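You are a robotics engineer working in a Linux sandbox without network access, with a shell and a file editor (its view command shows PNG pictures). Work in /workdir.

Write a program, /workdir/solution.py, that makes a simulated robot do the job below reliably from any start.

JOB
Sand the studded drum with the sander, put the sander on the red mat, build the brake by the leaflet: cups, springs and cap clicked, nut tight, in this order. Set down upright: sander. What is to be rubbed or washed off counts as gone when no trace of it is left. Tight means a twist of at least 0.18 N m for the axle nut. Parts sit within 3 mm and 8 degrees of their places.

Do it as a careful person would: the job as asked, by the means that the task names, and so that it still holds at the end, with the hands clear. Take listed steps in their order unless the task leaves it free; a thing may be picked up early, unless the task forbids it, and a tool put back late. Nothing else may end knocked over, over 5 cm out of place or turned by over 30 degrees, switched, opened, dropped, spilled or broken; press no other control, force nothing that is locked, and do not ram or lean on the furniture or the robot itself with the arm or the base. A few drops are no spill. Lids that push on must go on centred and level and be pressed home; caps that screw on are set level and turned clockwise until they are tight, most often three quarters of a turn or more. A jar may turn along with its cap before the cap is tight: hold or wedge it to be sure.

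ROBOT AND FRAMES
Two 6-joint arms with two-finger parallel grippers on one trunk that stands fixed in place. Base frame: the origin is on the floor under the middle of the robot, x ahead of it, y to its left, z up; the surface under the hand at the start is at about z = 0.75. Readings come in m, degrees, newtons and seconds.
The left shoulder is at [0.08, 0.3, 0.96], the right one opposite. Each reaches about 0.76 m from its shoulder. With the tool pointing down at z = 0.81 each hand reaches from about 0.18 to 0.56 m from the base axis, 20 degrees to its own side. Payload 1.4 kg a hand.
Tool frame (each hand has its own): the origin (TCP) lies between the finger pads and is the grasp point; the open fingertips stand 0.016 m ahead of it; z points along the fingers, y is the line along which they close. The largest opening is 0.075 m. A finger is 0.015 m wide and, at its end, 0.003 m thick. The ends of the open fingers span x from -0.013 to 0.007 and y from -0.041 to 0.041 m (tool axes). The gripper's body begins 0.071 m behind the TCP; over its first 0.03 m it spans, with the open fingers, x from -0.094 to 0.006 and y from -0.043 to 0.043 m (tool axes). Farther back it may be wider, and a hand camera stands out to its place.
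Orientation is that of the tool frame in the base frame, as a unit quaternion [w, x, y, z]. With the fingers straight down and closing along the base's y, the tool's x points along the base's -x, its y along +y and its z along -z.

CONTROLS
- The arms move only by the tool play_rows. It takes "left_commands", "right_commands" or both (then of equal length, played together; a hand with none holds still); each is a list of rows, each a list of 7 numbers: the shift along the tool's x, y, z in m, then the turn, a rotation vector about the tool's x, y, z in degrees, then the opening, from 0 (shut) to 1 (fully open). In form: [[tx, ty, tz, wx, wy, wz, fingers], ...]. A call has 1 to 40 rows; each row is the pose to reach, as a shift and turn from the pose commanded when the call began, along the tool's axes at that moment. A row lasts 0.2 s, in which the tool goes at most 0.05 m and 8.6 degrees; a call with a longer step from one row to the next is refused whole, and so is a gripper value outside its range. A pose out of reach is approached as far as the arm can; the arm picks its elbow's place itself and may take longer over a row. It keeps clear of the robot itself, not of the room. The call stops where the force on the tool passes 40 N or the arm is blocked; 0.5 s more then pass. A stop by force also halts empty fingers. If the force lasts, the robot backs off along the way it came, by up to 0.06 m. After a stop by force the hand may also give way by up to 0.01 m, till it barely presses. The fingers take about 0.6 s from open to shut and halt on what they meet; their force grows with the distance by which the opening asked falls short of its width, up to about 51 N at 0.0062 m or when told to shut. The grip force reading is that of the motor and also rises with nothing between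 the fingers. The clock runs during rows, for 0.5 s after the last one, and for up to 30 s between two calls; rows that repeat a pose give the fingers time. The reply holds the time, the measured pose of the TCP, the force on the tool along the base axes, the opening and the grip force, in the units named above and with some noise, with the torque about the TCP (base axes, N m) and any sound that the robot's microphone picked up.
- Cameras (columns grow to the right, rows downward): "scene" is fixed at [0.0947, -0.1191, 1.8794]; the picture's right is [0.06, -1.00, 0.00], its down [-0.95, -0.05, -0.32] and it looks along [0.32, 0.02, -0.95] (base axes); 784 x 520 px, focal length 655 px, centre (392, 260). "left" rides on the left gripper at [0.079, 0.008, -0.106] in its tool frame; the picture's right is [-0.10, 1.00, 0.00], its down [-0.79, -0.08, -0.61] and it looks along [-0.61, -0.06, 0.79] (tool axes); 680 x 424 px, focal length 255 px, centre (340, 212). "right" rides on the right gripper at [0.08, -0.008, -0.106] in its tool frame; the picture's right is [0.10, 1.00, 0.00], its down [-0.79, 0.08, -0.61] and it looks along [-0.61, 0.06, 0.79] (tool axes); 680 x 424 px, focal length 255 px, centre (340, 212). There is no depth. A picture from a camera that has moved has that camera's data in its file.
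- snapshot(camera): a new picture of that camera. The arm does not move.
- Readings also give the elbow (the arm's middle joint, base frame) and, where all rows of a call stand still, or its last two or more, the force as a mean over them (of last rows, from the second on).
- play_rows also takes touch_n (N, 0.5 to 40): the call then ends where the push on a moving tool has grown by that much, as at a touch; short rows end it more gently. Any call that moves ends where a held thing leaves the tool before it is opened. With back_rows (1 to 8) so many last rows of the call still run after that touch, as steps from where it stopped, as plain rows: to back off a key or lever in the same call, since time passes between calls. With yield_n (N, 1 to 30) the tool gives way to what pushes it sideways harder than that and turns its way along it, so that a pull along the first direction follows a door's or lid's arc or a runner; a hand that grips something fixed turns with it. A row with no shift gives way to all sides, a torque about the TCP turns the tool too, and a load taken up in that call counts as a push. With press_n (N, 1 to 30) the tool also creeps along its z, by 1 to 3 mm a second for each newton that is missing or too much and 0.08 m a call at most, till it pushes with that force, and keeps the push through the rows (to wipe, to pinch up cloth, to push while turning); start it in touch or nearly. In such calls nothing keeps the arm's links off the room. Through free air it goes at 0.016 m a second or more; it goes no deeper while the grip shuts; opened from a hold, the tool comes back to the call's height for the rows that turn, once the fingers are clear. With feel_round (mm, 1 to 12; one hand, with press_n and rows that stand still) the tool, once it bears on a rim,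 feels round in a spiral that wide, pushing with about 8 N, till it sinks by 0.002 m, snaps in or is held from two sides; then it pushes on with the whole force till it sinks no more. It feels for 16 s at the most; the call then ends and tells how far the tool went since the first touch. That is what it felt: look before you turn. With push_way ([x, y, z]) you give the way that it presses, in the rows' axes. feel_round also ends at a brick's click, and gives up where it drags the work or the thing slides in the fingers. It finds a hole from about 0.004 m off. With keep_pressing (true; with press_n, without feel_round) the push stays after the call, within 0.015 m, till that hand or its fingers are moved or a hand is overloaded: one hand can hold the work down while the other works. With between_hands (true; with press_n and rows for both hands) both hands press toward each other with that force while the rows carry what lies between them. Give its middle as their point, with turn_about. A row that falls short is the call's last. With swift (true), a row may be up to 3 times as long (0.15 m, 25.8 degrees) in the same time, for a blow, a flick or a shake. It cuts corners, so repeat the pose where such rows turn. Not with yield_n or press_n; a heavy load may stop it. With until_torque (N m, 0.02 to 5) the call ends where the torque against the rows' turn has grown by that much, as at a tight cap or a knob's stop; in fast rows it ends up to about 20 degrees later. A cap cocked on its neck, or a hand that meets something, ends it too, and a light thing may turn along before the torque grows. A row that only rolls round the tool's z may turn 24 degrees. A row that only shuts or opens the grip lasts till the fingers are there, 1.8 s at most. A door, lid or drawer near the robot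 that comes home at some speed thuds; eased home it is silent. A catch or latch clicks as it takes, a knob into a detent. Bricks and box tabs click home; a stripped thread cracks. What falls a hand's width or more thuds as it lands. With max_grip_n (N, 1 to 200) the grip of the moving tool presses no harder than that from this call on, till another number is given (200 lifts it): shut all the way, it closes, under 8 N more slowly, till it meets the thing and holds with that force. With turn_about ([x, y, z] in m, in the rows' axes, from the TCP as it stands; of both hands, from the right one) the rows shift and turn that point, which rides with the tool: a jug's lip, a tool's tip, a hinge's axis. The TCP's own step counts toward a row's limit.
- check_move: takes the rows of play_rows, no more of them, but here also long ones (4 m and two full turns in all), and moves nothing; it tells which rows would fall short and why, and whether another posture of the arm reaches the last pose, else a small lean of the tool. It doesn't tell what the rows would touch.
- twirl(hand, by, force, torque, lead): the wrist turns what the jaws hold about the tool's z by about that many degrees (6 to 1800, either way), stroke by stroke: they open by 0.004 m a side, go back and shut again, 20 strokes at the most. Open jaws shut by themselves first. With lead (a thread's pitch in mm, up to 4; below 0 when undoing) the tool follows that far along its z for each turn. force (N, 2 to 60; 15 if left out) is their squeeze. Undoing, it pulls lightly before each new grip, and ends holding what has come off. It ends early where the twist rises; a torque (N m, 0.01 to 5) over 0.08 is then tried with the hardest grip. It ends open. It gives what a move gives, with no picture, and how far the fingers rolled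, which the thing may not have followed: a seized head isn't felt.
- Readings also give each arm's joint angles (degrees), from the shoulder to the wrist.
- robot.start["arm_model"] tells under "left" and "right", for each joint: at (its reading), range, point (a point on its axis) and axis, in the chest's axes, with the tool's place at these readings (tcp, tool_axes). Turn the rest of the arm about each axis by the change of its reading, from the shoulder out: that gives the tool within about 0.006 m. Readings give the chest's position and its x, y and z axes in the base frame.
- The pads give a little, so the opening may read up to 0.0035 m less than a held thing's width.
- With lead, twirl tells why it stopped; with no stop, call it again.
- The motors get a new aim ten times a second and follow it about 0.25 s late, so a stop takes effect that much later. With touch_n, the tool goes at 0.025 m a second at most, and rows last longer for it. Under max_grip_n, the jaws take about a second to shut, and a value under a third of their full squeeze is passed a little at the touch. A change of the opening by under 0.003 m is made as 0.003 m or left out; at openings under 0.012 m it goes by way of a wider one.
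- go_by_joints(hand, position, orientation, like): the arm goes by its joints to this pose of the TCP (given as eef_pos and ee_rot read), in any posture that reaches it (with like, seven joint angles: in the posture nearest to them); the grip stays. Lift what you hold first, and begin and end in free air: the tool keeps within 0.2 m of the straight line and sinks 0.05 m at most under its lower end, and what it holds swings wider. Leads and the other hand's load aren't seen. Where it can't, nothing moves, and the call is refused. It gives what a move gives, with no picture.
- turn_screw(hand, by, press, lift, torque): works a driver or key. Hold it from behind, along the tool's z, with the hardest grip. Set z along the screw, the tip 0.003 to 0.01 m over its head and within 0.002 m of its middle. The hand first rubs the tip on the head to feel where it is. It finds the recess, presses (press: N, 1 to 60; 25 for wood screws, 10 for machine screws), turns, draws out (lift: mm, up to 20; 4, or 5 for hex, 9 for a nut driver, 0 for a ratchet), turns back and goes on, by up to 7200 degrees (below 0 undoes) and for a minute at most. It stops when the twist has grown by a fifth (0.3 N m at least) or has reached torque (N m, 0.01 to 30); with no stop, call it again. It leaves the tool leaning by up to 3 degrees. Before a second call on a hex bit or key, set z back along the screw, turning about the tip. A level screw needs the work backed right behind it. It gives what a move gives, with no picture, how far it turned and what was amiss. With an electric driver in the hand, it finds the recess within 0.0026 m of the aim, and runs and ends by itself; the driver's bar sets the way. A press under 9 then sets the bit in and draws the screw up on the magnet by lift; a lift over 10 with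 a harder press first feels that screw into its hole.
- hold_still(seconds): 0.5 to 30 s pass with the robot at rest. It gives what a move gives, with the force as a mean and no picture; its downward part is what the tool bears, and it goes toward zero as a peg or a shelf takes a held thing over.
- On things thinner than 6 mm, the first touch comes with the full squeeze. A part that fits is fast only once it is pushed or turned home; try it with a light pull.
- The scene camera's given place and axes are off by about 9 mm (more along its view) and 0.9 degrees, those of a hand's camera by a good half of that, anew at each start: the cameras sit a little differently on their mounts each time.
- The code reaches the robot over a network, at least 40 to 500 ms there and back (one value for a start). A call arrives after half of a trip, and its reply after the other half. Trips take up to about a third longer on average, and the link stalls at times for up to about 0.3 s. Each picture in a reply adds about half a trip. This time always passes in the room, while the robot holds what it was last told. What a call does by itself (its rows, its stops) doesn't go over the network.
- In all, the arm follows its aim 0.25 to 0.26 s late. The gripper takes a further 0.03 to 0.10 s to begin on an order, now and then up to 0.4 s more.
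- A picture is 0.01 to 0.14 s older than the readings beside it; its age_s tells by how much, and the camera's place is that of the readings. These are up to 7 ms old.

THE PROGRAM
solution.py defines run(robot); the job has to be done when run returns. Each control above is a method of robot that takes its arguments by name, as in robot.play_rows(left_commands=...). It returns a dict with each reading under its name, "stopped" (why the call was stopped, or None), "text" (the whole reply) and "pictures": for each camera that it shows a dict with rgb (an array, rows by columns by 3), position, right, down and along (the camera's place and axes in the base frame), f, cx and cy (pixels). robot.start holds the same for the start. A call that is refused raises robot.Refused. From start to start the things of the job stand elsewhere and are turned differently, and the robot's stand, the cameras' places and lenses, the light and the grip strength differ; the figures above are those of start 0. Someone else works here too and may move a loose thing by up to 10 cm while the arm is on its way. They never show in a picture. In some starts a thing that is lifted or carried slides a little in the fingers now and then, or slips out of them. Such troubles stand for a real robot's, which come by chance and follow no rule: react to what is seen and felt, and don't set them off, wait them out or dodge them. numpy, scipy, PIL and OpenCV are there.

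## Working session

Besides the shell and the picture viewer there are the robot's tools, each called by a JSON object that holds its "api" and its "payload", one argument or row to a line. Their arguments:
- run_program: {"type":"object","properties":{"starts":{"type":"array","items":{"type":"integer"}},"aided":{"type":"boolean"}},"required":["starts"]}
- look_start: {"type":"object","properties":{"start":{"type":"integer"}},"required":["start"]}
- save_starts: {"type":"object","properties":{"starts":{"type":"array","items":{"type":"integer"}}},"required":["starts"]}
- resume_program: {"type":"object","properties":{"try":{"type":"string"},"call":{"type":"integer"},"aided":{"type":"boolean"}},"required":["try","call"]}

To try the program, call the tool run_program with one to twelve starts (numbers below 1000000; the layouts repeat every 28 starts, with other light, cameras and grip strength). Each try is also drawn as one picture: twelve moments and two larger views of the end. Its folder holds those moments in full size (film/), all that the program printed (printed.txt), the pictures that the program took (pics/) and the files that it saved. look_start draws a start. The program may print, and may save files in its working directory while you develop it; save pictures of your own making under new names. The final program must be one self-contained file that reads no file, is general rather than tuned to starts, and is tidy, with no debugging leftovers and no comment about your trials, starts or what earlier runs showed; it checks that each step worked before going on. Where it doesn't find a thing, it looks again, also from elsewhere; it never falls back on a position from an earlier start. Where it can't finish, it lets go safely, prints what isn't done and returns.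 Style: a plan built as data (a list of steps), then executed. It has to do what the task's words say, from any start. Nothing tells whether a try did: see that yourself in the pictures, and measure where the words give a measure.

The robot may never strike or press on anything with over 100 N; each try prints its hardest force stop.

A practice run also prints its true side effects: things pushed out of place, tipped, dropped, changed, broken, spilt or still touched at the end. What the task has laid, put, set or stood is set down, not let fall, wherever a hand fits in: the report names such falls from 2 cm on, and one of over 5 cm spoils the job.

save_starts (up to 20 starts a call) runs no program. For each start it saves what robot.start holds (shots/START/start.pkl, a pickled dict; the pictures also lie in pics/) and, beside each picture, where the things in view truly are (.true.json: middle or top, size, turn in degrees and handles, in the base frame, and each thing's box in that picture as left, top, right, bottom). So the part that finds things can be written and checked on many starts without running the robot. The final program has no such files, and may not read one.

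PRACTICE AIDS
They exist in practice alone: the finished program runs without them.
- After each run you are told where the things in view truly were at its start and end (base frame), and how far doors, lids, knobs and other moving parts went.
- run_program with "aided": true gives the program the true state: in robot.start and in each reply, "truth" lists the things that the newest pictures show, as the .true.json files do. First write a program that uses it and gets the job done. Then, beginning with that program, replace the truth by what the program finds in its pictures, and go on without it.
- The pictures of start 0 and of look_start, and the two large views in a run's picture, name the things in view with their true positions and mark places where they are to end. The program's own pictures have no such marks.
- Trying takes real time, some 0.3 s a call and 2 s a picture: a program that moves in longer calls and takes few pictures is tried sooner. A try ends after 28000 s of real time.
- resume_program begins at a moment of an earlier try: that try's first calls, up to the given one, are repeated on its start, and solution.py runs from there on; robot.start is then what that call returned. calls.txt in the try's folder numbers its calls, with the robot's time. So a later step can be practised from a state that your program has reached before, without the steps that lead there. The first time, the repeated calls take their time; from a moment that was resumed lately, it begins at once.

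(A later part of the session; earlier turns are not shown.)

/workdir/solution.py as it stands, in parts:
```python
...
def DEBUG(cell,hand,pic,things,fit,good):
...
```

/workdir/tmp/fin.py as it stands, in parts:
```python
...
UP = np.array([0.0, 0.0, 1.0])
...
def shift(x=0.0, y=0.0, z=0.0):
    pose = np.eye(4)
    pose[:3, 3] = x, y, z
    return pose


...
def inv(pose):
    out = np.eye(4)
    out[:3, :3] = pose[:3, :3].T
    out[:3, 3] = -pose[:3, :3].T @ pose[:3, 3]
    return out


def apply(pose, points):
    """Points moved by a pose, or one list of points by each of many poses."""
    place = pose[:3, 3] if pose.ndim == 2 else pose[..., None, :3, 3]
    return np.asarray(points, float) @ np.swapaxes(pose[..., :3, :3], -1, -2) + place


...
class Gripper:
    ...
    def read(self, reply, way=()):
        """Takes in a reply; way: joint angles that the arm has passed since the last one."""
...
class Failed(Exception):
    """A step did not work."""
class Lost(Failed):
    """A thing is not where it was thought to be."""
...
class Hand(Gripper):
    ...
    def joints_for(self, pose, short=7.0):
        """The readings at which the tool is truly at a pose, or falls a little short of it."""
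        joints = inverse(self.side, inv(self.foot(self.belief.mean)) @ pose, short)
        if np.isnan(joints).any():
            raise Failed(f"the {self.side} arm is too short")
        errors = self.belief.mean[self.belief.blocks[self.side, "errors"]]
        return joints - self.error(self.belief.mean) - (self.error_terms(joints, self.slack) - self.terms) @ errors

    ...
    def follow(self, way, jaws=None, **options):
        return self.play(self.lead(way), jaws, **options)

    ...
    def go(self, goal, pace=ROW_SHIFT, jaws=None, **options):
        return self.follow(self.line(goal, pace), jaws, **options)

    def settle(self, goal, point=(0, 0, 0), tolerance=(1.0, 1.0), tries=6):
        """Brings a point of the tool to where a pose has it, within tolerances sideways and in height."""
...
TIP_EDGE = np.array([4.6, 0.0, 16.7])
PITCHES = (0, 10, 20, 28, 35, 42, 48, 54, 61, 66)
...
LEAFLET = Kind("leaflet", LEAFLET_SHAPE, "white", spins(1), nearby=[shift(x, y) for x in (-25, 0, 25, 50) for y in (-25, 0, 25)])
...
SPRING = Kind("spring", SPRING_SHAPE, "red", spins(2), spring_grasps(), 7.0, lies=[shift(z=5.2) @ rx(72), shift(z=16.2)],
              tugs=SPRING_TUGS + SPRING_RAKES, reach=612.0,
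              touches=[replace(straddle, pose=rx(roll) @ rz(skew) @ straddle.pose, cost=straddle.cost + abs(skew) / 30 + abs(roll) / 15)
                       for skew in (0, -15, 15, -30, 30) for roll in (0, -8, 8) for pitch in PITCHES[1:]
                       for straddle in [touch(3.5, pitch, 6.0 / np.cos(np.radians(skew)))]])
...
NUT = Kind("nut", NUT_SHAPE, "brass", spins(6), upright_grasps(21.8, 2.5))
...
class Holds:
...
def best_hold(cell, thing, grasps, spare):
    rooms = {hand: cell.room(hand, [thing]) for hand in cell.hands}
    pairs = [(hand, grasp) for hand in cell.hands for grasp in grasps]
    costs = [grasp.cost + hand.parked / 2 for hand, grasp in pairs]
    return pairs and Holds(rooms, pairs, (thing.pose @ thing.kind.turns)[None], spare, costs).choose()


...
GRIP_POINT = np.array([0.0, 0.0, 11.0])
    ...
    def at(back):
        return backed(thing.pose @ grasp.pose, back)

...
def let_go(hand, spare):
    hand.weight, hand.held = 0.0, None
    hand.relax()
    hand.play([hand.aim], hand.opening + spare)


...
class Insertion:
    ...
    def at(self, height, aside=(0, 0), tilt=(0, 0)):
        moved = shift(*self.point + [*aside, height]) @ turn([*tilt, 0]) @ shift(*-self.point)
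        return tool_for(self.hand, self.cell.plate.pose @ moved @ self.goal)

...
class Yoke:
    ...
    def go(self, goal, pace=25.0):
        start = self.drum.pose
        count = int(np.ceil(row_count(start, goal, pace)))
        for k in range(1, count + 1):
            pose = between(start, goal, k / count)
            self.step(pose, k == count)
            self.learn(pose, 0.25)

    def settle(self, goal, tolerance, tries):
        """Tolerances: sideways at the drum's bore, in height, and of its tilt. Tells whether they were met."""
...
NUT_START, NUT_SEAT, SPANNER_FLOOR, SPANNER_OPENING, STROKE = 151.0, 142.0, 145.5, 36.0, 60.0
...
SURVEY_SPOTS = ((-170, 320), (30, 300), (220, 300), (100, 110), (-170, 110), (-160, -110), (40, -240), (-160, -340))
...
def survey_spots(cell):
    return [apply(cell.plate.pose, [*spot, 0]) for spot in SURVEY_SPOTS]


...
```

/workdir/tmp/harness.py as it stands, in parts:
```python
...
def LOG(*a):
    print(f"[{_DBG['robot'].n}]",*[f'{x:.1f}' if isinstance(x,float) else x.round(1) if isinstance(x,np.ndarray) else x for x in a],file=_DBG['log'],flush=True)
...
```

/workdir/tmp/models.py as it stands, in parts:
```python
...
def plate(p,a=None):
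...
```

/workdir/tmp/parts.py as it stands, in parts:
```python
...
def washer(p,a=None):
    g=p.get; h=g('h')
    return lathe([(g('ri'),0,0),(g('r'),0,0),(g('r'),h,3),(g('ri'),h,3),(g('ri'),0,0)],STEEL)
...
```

View /workdir/tmp/m1.png

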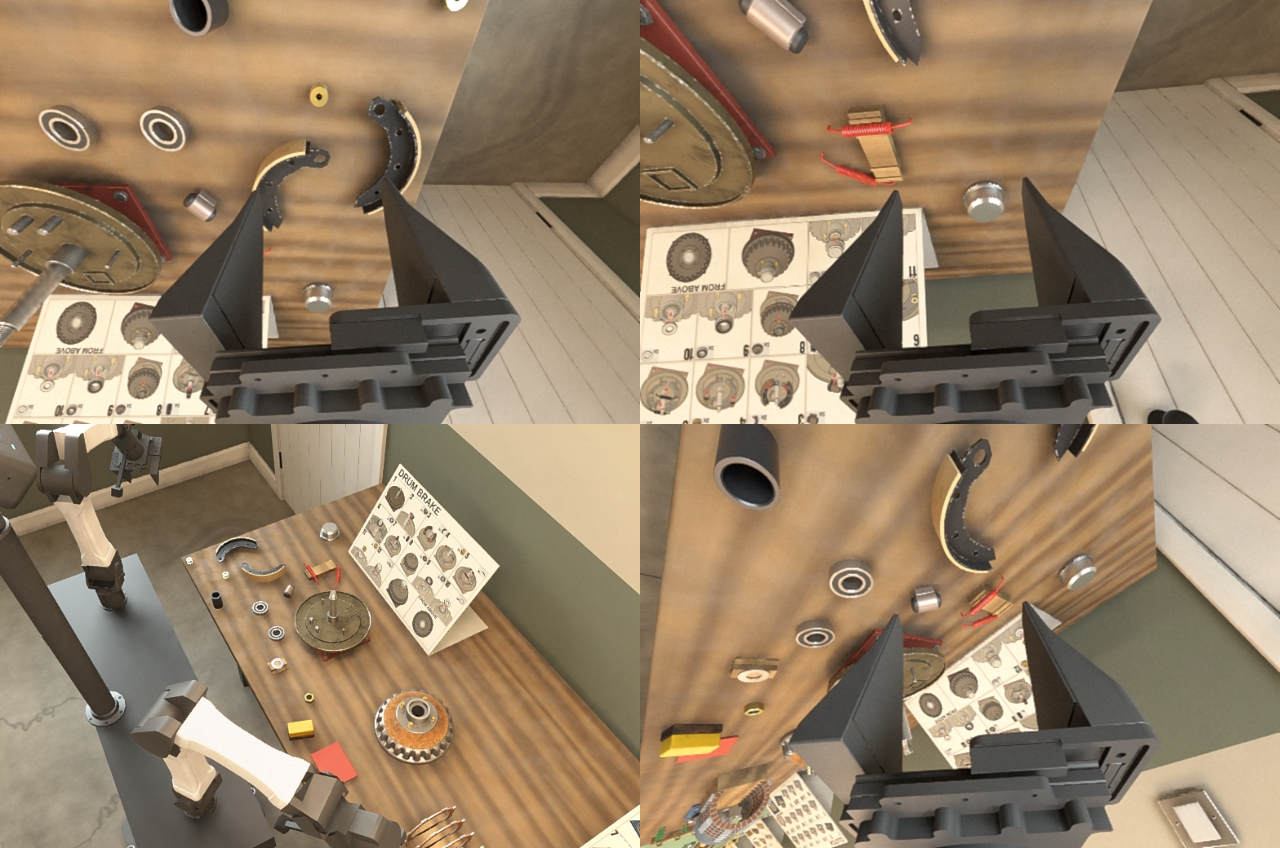

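```bash
cd /workdir && grep -h -A3 "\] on \[" runs/09*/log.txt runs/083*/log.txt | grep -E "centred|\] on|HEARD" | cut -c1-70 | tail -60 | paste - - - | column -t | head -24; tmp/e <<'E'
sub('q_survey','''SURVEY_SPOTS = ((-170, 320), ''','''SURVEY_SPOTS = ((-190, 340), ''')
sub('q_survey','''WANTED = (''','''OUTER_SPOTS = ((-235, 400), (-60, 420), (190, 400), (230, 130), (-235, 200), (-235, -10), (-235, -230), (90, -380))
WANTED = (''')
sub('q_survey','''        if attempt and LEAFLET not in wanted:
            spots += survey_spots(cell)
''','''        if attempt and LEAFLET not in wanted:
            spots += survey_spots(cell, OUTER_SPOTS + SURVEY_SPOTS * (attempt - 1))
''')
sub('q_survey','''survey_spots(cell) * (attempt == 1)''','''survey_spots(cell, ((), SURVEY_SPOTS, OUTER_SPOTS, ())[attempt])''')
sub('q_survey','''def survey_spots(cell):
    return [apply(cell.plate.pose, [*spot, 0]) for spot in SURVEY_SPOTS]''','''def survey_spots(cell, spots=SURVEY_SPOTS):
    return [apply(cell.plate.pose, [*spot, 0]) for spot in spots]''')
sub('i_kinds','for roll in (0, -8, 8) for pitch in PITCHES[1:]','for roll in (0, -8, 8, -18, 18, -28, 28) for pitch in PITCHES[1:]')
sub('l_moves','''    """Presses a thing home with the fingertips of a hand, and gives that hand."""
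    hold = best_hold(cell, thing, thing.kind.touches, 0)
    if not hold:
        raise Failed(f"no hand can get at the {thing.kind.name}")
''','''    """Presses a thing home with the fingertips of a hand, and gives that hand; None if no hand can get at it."""
    hold = best_hold(cell, thing, thing.kind.touches, 0)
    if not hold:
        return None
''')
sub('l_moves','''    hand.settle(at(4), TIP_EDGE, (0.9, 2))
    hand.bears, hand.push = TIP_EDGE, -2.5 * UP
    hand.follow([hand.joints_for(at(height)) for height in (2, 0, -1, -1)])
    LOG("on", apply(inv(thing.pose) @ hand.pose, TIP_EDGE))
''','''    for attempt in range(3):
        if attempt:
            hand.push = np.zeros(3)
            hand.go(at(5), 4)
        hand.settle(at(4), TIP_EDGE, (0.9, 2))
        hand.bears, hand.push = TIP_EDGE, -2.5 * UP
        hand.follow([hand.joints_for(at(height)) for height in (2, 0, -1, -1)])
        LOG("on", apply(inv(thing.pose) @ hand.pose, TIP_EDGE))
        astride = abs(apply(inv(thing.pose) @ hand.pose, TIP_EDGE)[1]) < 2   # pressed off its middle, a spring rolls over
        if thing.kind is not SPRING or astride or hand.clicks > clicks:
            break
''')
sub('r_job','''seat.forces)
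            play = ''','''seat.forces)
            if not hand:
                break
            play = ''')
sub('o_nut','''        hand.settle(at(first), GRIP_POINT, (2.5, 3), 2)
        hand.play([hand.aim], 0)
        if not -4 < hand.opening - NUT.grasps[0].width < 4:
            raise Lost(nut)
''','''        grip_nut(hand, nut, at(first))
''')
sub('o_nut','''def tighten(cell, nut):''','''def grip_nut(hand, nut, pose):
    """Shuts the jaws on the nut; if they are too low, they meet the washer."""
    for attempt in range(4):
        hand.settle(shift(z=attempt) @ pose, GRIP_POINT, (2.5, 3), 2 + attempt)
        hand.play([hand.aim], 0)
        excess = hand.opening - NUT.grasps[0].width
        if abs(excess) < 4:
            return
        let_go(hand, SPANNER_OPENING - hand.opening)
    raise Lost(nut) if excess < 0 else Failed("the jaws do not fit the nut")


def tighten(cell, nut):''')
E
tmp/b 0; python tmp/lint.py tmp/fin.py x; ls runs/091_start179/state_*
```

```text
!! ATTR belief sum 383
!! ATTR belief sum 383
unused globals: ['FINGER_SECTIONS', 'loft', 'touch']
unused attrs: []
long lines: []
runs/091_start179/state_134.pkl
runs/091_start179/state_145.pkl
runs/091_start179/state_182.pkl
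runs/091_start179/state_214.pkl
runs/091_start179/state_242.pkl
runs/091_start179/state_288.pkl
runs/091_start179/state_337.pkl
runs/091_start179/state_77.pkl
bash: column: command not found
```

{"api": "run_program", "payload": {
  "starts": [173],
  "aided": true
}}

```text
start 173: the program ran to its end; ended at 282 s after 96 calls; force stops 0; side effects: none; picture: runs/092_start173/film.png
truly, at the start (base frame, m): sander middle [0.331, -0.212, 0.768], turned -19.0 degrees; studded drum middle [0.573, -0.327, 0.798], turned -104.0 degrees; red mat top [0.36, -0.32, 0.755], turned -90.0 degrees; wheel cylinder middle [0.497, 0.185, 0.763], turned 38.0 degrees; relined shoe middle [0.434, 0.408, 0.764], turned 83.0 degrees; wheel bearing middle [0.406, 0.076, 0.756], turned 166.0 degrees; relined shoe middle [0.468, 0.292, 0.764], turned -115.0 degrees; wheel bearing middle [0.404, 0.175, 0.756], turned -71.0 degrees; spacer tube middle [0.308, 0.246, 0.772], turned 95.0 degrees; axle washer middle [0.365, -0.015, 0.763], turned -90.0 degrees; hold-down cup middle [0.297, 0.437, 0.756], turned -68.0 degrees; hold-down cup middle [0.368, 0.334, 0.756], turned -149.0 degrees; return spring middle [0.585, 0.22, 0.762], turned -90.0 degrees; return spring middle [0.648, 0.183, 0.754], turned 56.0 degrees; axle nut middle [0.391, -0.14, 0.756], turned -106.0 degrees; dust cap middle [0.711, 0.34, 0.765], turned 123.0 degrees
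truly, at the end (base frame, m): sander middle [0.331, -0.212, 0.768], turned -19.0 degrees; studded drum middle [0.569, -0.39, 0.798], turned -104.0 degrees; red mat top [0.36, -0.32, 0.755], turned -90.0 degrees; wheel cylinder middle [0.497, 0.185, 0.763], turned 38.0 degrees; relined shoe middle [0.434, 0.408, 0.764], turned 83.0 degrees; wheel bearing middle [0.406, 0.076, 0.756], turned 166.0 degrees; relined shoe middle [0.468, 0.292, 0.764], turned -115.0 degrees; wheel bearing middle [0.404, 0.175, 0.756], turned -71.0 degrees; spacer tube middle [0.308, 0.246, 0.772], turned 95.0 degrees; axle washer middle [0.365, -0.015, 0.763], turned -90.0 degrees; hold-down cup middle [0.297, 0.437, 0.756], turned -68.0 degrees; hold-down cup middle [0.368, 0.334, 0.756], turned -149.0 degrees; return spring middle [0.585, 0.22, 0.762], turned -90.0 degrees; return spring middle [0.648, 0.183, 0.754], turned 56.0 degrees; axle nut middle [0.391, -0.14, 0.756], turned -106.0 degrees; dust cap middle [0.711, 0.34, 0.765], turned 123.0 degrees
```

```bash
cd /workdir; tmp/lg 092_173 44 130 "seek|FAILED|CHECK|END" 150 | tail -12; grep -h -E "\] on \[|centred|HEARD|\] bear " runs/091*/log.txt | cut -c1-60 | awk '/\] on /{printf "\n"} {printf "%s | ", $0}' | sed 's/\[[0-9]*\] //g' | cut -c1-200 | tail -30; tmp/b -1 091_start179 337
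```

```text
[63] seek 0 washer 2.22 [-181.4 -35.7 12 ] [(0.66,0.78)]
[63] seek 0 spring 2.13 [39.5 201.4 16.2] [(0.65,0.74),(0.57,0.59),(0.59,0.56)]
[63] seek 0 spring 1.75 [109 159.7 5.1] [(0.57,0.59),(0.59,0.56)]
[63] seek 0 nut 1.82 [-155.1 -160.9 -0 ] [(0.64,0.59)]
[63] seek 0 cup 1.99 [-176.7 314.9 -0 ] [(0.47,0.76)]
[63] seek 0 cup 0.90 [-109.2 294.4 -0 ] [(0.24,0.33),(0.19,0.31),(0.21,0.28)]
[63] seek 0 cylinder 1.94 [-47.8 165.3 -0 ] [(0.58,0.68),(0.62,0.43),(0.54,0.42)]
[69] seek 1 left shoe 1.66 [-61.4 309.1 14 ] [(0.41,0.63),(0.45,0.46),(0.34,0.39)]
[69] seek 1 cup 1.52 [-248.4 417.9 0 ] [(0.15,0.68),(0.19,0.2),(0.16,0.09)]
[90] seek 2 cup 1.75 [-248.7 418.4 -0 ] [(0.18,0.78),(0.17,0.2),(0.13,0.21)]
[96] CHECK [1.9 0.7 0.2] 3 4 4 2 3 1 2 6 1 2 4 1 2 2 2 2
[96] END ok

on [ 0.6 -1.5 10.7] | bear 14  [-4.6 -2.6  5.8] [-0.1  0.2 -0.7] | bear 20  [-4.9 -2.8  4.5] [-0.1  0.  -0.8] | HEARD snap | bear 25  [3.3 1.7 3. ] [-0.6 -0.3 -0.6] | bear 14  [-0.5  0.5  5.8] [ 0.1 -
on [ 0.5 -0.2 11.7] | bear 10  [-4.4  2.2  3.8] [-0.2  0.2 -0.4] | bear 18  [ 2.4 -1.2  5.7] [-0.3  0.2 -7.2] | bear 25  [-3.6  2.6  2.6] [-0.2  0.1 -7.7] | bear 29  [-7.4  2.5  2.4] [-0.4  0.1 -8.7] 
on [-1.6  0.8 12.5] | bear 14  [-5.5  3.7  7.4] [-0.7  0.5 -0.7] | HEARD snap | bear 20  [-1.6 -0.9  4.6] [-0.2  1.1 -0.9] | HEARD snap | bear 14  [-1.9 -1.4  3.6] [-0.7  1.9 -1.9] | bear 20  [-2.2 -1
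on [-2.1 -0.7 12.3] | bear 10  [-3.3  1.7  4.8] [-0.2 -0.2  0.1] | bear 18  [-5.1  1.5  1.3] [-0.4  0.3 -3.3] | bear 25  [-2.8  1.1  2.4] [-0.1  0.1 -6.5] | bear 29  [ 2.8 -1.6  7. ] [ 0.6  0.4 -7.2] 
on [-1.   2.6 11.1] | bear 10  [ 1.4 -0.4  5.1] [-0.8  0.5 -1.1] | bear 18  [ 4.6 -1.8  5.9] [-0.9  0.4 -1.5] | bear 25  [-2.8 -0.2  4.9] [-1.2  0.9 -2.4] | bear 29  [-1.1 -0.4  4.6] [-1.1  1.2 -2. ] 
on [ 1.9 -4.2 10.4] | bear 10  [-2.8  1.9  4.3] [-0.2  0.5 -0.1] | bear 18  [-5.3  2.4  0.3] [ 0.5 -0.2 -2.1] | bear 25  [-3.6  0.7  2.9] [ 0.6 -0.7 -4.1] | bear 29  [-4.4  1.2  3.1] [ 0.5 -0.4 -4.9] 
on [-0.4 -1.2 11.8] | bear 14  [-1.   0.4  5.1] [-0.1 -0.5 -0.5] | bear 20  [-1.5  0.6  4. ] [ 0.1 -0.3 -0.5] | bear 25  [0.  0.2 3. ] [ 0.6  0.3 -0.1] | HEARD snap | bear 30  [ 4.9 -1.6  4.3] [ 0.9  
on [-1.7 -0.  11.6] | bear 10  [-2.9 -0.2 -0.5] [-1.  -0.1 -0.7] | bear 18  [2.3 0.3 5. ] [-1.   0.2 -3.9] | bear 25  [-5.7  1.2 -1.7] [-3.   0.9 -3.4] | bear 29  [-2.2 -0.4  4.6] [-0.9 -0.1 -5.4] | b
on [ 5.4 -0.3 10.8] | bear 10  [-1.8  0.4  3.5] [-0.3  0.3 -0.6] | bear 18  [-4.8  0.9  0.9] [ 0.5 -0.  -2.4] | bear 25  [1.5 0.1 4.3] [ 0.3 -0.3 -2.3] | bear 29  [-5.5  0.6  3. ] [ 0.4 -0.3 -3.2] | b
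on [ 0.8  0.7 10.4] | bear 14  [-3.2  1.   4.4] [-1.  -0.6 -0.8] | bear 20  [ 2.3 -1.6  6.1] [ 0.1 -0.4  0.3] | bear 25  [-5.6  2.9 -1.1] [0.2 0.1 1.4] | HEARD snap | bear 30  [ 0.1 -1.2  2.9] [-0.2 -
on [-3.2  0.6 11. ] | bear 10  [-1.4  0.3  6.4] [-0.5  0.5 -0.7] | bear 18  [-2.1  1.5  5.1] [-0.6  0.4 -1.2] | bear 25  [-4.6  2.8  4.9] [-0.8  0.1 -1.7] | bear 29  [-7.4  3.3  1.2] [-0.5 -0.5 -1.4] 
on [ 3.8 -1.5 10.6] | bear 10  [-4.6  0.3  4.2] [-0.3  0.1 -0.5] | bear 18  [ 1.3 -0.8  4.7] [ 0.5 -0.4 -1. ] | bear 25  [-3.3 -0.1  2.4] [ 0.8 -0.2 -3.1] | bear 29  [ 1.1 -0.2  7.1] [ 0.1 -1.2 -4.4] 
on [ 0.  -0.3 13.9] | bear 10  [-1.8 -1.6  4.4] [-0.1 -0.2 -0.6] | bear 18  [-0.6 -0.9  2.4] [ 0.4 -0.5 -1.2] | bear 25  [-5.5 -4.4 -1.6] [-2.3 -1.1 -3.4] | bear 29  [-6.2 -3.9  0.4] [-1.3 -1.5 -3.9] 
on [ 5.1 -0.5 12.5] | bear 10  [-3.7 -2.3  4.9] [-0.2 -0.1 -0.2] | bear 18  [-3.6 -2.8  3.7] [-0.2 -0.1 -0.5] | bear 25  [-2.9 -1.9  1.3] [ 1.3  0.8 -4.5] | bear 29  [1.9 2.4 3.5] [ 1.3  1.1 -3.9] | b
on [-5.2 -0.4 10.9] | bear 10  [-3.5 -4.1  1. ] [-0.7 -0.1 -0.6] | bear 18  [-3.7 -4.   4.2] [-0.4 -0.4 -4.2] | bear 25  [-2.3 -2.1  3.6] [ 0.3 -0.4 -3.6] | bear 29  [-6.4 -2.4  2. ] [ 0.7 -0.2 -6.4] 
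on [-2.8  2.7  4.4] | centred [-1.3  2.5  3.7] | bear 14  [-4.8  2.7  4. ] [-0.9 -1.9 -1. ] | bear 20  [1.9 1.2 4.6] [ 0.2 -0.8 -0.2] | bear 25  [0.4 2.1 2.3] [-0.5 -3.   0.3] | bear 30  [ 7.6 -1.3  0
on [ 2.1 -4.2 11.7] | bear 10  [-2.8  1.5  3.7] [ 0.4  0.4 -0.8] | bear 18  [-4.8  1.6  3. ] [ 1.  -0.4 -1.7] | bear 25  [-1.6  0.6  1.4] [ 1.1 -0.5 -0.6] | bear 29  [-3.8  1.5  2.8] [ 1.3 -0.6 -1.1] 
on [-3.4  6.1 12.6] | bear 10  [ 4.8 -3.6  5. ] [-0.2  0.7 -0.4] | bear 18  [ 2.6 -1.   6.4] [-0.9  0.1 -2.3] | bear 25  [ 2.9 -1.8  3.6] [-0.6  0.7 -1.6] | bear 29  [-3.3  1.6  7.5] [-1.   0.5 -3.7] 
on [ 1.6 -3.2 11.5] | bear 10  [-7.1  3.1  1. ] [-0.4  0.4 -0.3] | bear 18  [ 2.2 -1.3  3.8] [-0.3  0.7  0.6] | bear 25  [-5.3  2.3 -1.2] [-0.5  0.6  0.5] | bear 29  [-6.6  4.  -1. ] [-0.1 -0.1 -0.1] 
on [ 0.5 -0.8 11.6] | bear 10  [-2.8  1.4  6.9] [-0.   0.2 -0.2] | bear 18  [2.4 0.2 7. ] [0.3 0.7 0.7] | bear 25  [-6.6  2.6  2.4] [ 0.6  0.2 -0.5] | bear 29  [0.3 0.2 3.2] [-0.1 -0.7  0.6] | bear 29
on [ 1.  -0.3 11.9] | bear 10  [ 3.1 -2.2  2.6] [-0.2  0.2  0.2] | bear 18  [ 0.4 -0.2  2.6] [-0.   0.4 -0.3] | bear 25  [-6.6  3.6 -2.4] [-1.1  0.4  1.6] | bear 29  [-7.3  4.4 -0.3] [ 0.2 -0.2 -0.9] 
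on [ 1.6 -2.6 12.4] | bear 10  [ 2.4 -1.   3.4] [0.1 0.1 0.2] | bear 18  [-1.6  0.4  2.7] [ 0.8 -0.8 -0.8] | bear 25  [-6.8  2.9 -1.8] [-0.1  0.5 -0.6] | bear 29  [ 1.3 -1.5  5.3] [-0.2 -0.1 -0.5] | b
on [ 1.1 -1.3 12.2] | bear 10  [-1.8  1.   5.4] [-0.3 -0.1 -0.2] | bear 18  [-5.5  1.4  1.3] [ 0.5 -0.4 -0.2] | bear 25  [-2.6 -0.1  3.5] [ 0.7 -0.6  0.2] | bear 29  [-2.4  0.8  4.3] [ 0.9 -0.2 -0.4] 
on [ 1.8 -2.2 12.6] | bear 10  [0.4 0.6 4.8] [0.1 0.3 0.1] | bear 18  [ 0.4 -0.8  6.5] [ 0.3 -0.2 -0.5] | bear 25  [-0.3  0.2  2.1] [0.6 0.1 0.3] | bear 29  [-5.   3.2 -0.3] [ 0.1 -0.2 -1.2] | bear 29
on [-1.9  0.4 30.1] | bear 14  [-2.4  0.1  1.2] [-0.3 -0.  -0.3] | bear 20  [-6.2  3.4 -2.2] [ 1.   0.5 -0.4] | HEARD snap | bear 25  [ 1.7 -0.6  2.2] [ 0.9  0.1 -1.3] | bear 14  [-2.9  0.5  5.2] [ 0.
on [ 0.6  0.2 13.1] | bear 10  [0.7 0.9 8.6] [-0.  -0.3 -0.5] | bear 18  [3.4 0.3 7.8] [-0.8 -0.5 -3.2] | bear 25  [ 0.5 -0.1  2.3] [-0.8 -1.5 -2.7] | bear 29  [-4.6 -2.6  3.5] [-0.8 -0.8 -4.1] | bear
on [ 6.1 -0.5 13. ] | bear 10  [6.7 2.4 4.5] [ 0.  -0.7  0.2] | bear 18  [1.1 0.  4.3] [ 0.  -0.6 -0.9] | bear 25  [-5.4 -2.5 -1.8] [ 0.7  0.  -4.3] | bear 29  [-0.4  0.6 -0.2] [-0.7 -2.8 -4.8] | bear
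on [-1.2 -2.5 11.1] | bear 14  [ 1.4 -0.5  5. ] [-1.2  0.5 -1. ] | HEARD snap | bear 20  [-4.7  2.5  1.3] [-0.5 -0.1 -2. ] | HEARD snap | HEARD snap | bear 14  [-3.   0.7  6.5] [-0.6  1.3 -2.6] | bear
on [-0.5 -0.1 11.7] | bear 10  [ 3.3 -0.6  2.9] [-0.4  0.1 -0.3] | bear 18  [ 5.5 -1.9  6.6] [-0.9  0.3 -2.7] | bear 25  [-1.1 -0.3  3. ] [-0.4  0.6 -7.7] | bear 29  [ 6.1 -0.7  2.8] [-0.9 -0.8 -6.4] 
!! ATTR belief sum 383
```

{"api": "resume_program", "payload": {
  "try": "091_start179",
  "call": 337,
  "aided": true
}}

```text
start 179: the program ran to its end; ended at 822 s after 56 calls; force stops 0; side effects: none; picture: runs/093_start179/film.png
truly, at the start (base frame, m): sander middle [0.303, -0.164, 0.768], turned 72.0 degrees; studded drum middle [0.463, -0.282, 0.798], turned 15.0 degrees; red mat top [0.31, -0.32, 0.755], turned -90.0 degrees; wheel cylinder middle [0.39, 0.173, 0.763], turned 35.0 degrees; relined shoe middle [0.436, 0.403, 0.764], turned 92.0 degrees; wheel bearing middle [0.298, 0.224, 0.756], turned -130.0 degrees; relined shoe middle [0.422, 0.261, 0.764], turned -89.0 degrees; wheel bearing middle [0.31, 0.131, 0.756], turned -16.0 degrees; spacer tube middle [0.374, -0.06, 0.772], turned 21.0 degrees; axle washer middle [0.315, -0.015, 0.763], turned -90.0 degrees; hold-down cup middle [0.279, 0.388, 0.756], turned 13.0 degrees; hold-down cup middle [0.368, 0.336, 0.756], turned 126.0 degrees; return spring middle [0.597, 0.32, 0.754], turned -168.0 degrees; return spring middle [0.6, 0.106, 0.754], turned 71.0 degrees; axle nut middle [0.387, -0.115, 0.756], turned -12.0 degrees; dust cap middle [0.689, 0.398, 0.765], turned -70.0 degrees
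truly, at the end (base frame, m): sander middle [0.309, -0.32, 0.773], turned 90.0 degrees; studded drum middle [0.451, -0.29, 0.798], turned 19.0 degrees; red mat top [0.31, -0.32, 0.755], turned -90.0 degrees; wheel cylinder middle [0.551, 0.02, 0.809], turned -89.0 degrees; relined shoe middle [0.494, 0.059, 0.809], turned 90.0 degrees; wheel bearing middle [0.298, 0.224, 0.756], turned -130.0 degrees; relined shoe middle [0.495, -0.019, 0.809], turned -90.0 degrees; wheel bearing middle [0.31, 0.13, 0.756], turned -16.0 degrees; spacer tube middle [0.374, -0.06, 0.772], turned 21.0 degrees; axle washer middle [0.315, -0.015, 0.763], turned -90.0 degrees; hold-down cup middle [0.495, 0.076, 0.817], turned -17.0 degrees; hold-down cup middle [0.495, -0.036, 0.817], turned 128.0 degrees; return spring middle [0.597, 0.32, 0.754], turned -168.0 degrees; return spring middle [0.532, 0.02, 0.812], turned 91.0 degrees; axle nut middle [0.387, -0.115, 0.756], turned -12.0 degrees; dust cap middle [0.689, 0.398, 0.765], turned -70.0 degrees
```

```bash
cd /workdir && head -c 900 runs/093_start179/calls.txt; echo; sed -n 40,43p runs/091_start179/calls.txt | cut -c1-400; cat runs/091_start179/pics/020_left.json | head -c 700; cp tmp/fin.py solution.py; python -c "
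import ast;ast.parse(open('solution.py').read())"; grep -c "LOG\|DEBUG" solution.py
```

```text
1 0.1 s snapshot
2 0.3 s snapshot
3 2.5 s play_rows
4 3.3 s go_by_joints
5 3.4 s snapshot
6 5.7 s play_rows
7 6.5 s go_by_joints
8 8.7 s play_rows
9 8.8 s snapshot
10 13.7 s play_rows
11 15.9 s play_rows
12 15.9 s snapshot
13 20.8 s play_rows
14 20.9 s snapshot
15 28.7 s play_rows
16 28.8 s snapshot
17 40.5 s play_rows
18 40.6 s snapshot
19 45.5 s play_rows
20 45.6 s snapshot
21 51.6 s play_rows
22 51.7 s snapshot
23 59.1 s play_rows
24 59.2 s snapshot
25 67.5 s play_rows
26 74.3 s play_rows
27 74.4 s snapshot
28 78.1 s play_rows
29 78.2 s snapshot
30 81.8 s play_rows
31 81.8 s snapshot
32 88.0 s play_rows
33 88.0 s snapshot
34 96.8 s play_rows
35 96.8 s snapshot
36 103.9 s play_rows
37 104.0 s snapshot
38 110.2 s play_rows
39 110.3 s snapshot
40 116.3 s play_rows
41 122.7 s play_rows
42 122.8 s snapshot
43 129.1 s play_rows
44 129.2 s snapshot
45 137.9 s play_rows
46 138.0 s snapshot
47
40 116.3 s play_rows
41 122.7 s play_rows
42 122.8 s snapshot
43 129.1 s play_rows
{"position": [0.3233, 0.1435, 0.8911], "right": [0.5528, 0.8299, 0.0757], "down": [-0.0863, -0.0334, 0.9957], "along": [0.8289, -0.5569, 0.0532], "f": 255.0, "cx": 340.0, "cy": 212.0, "age_s": 0.083}0
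```

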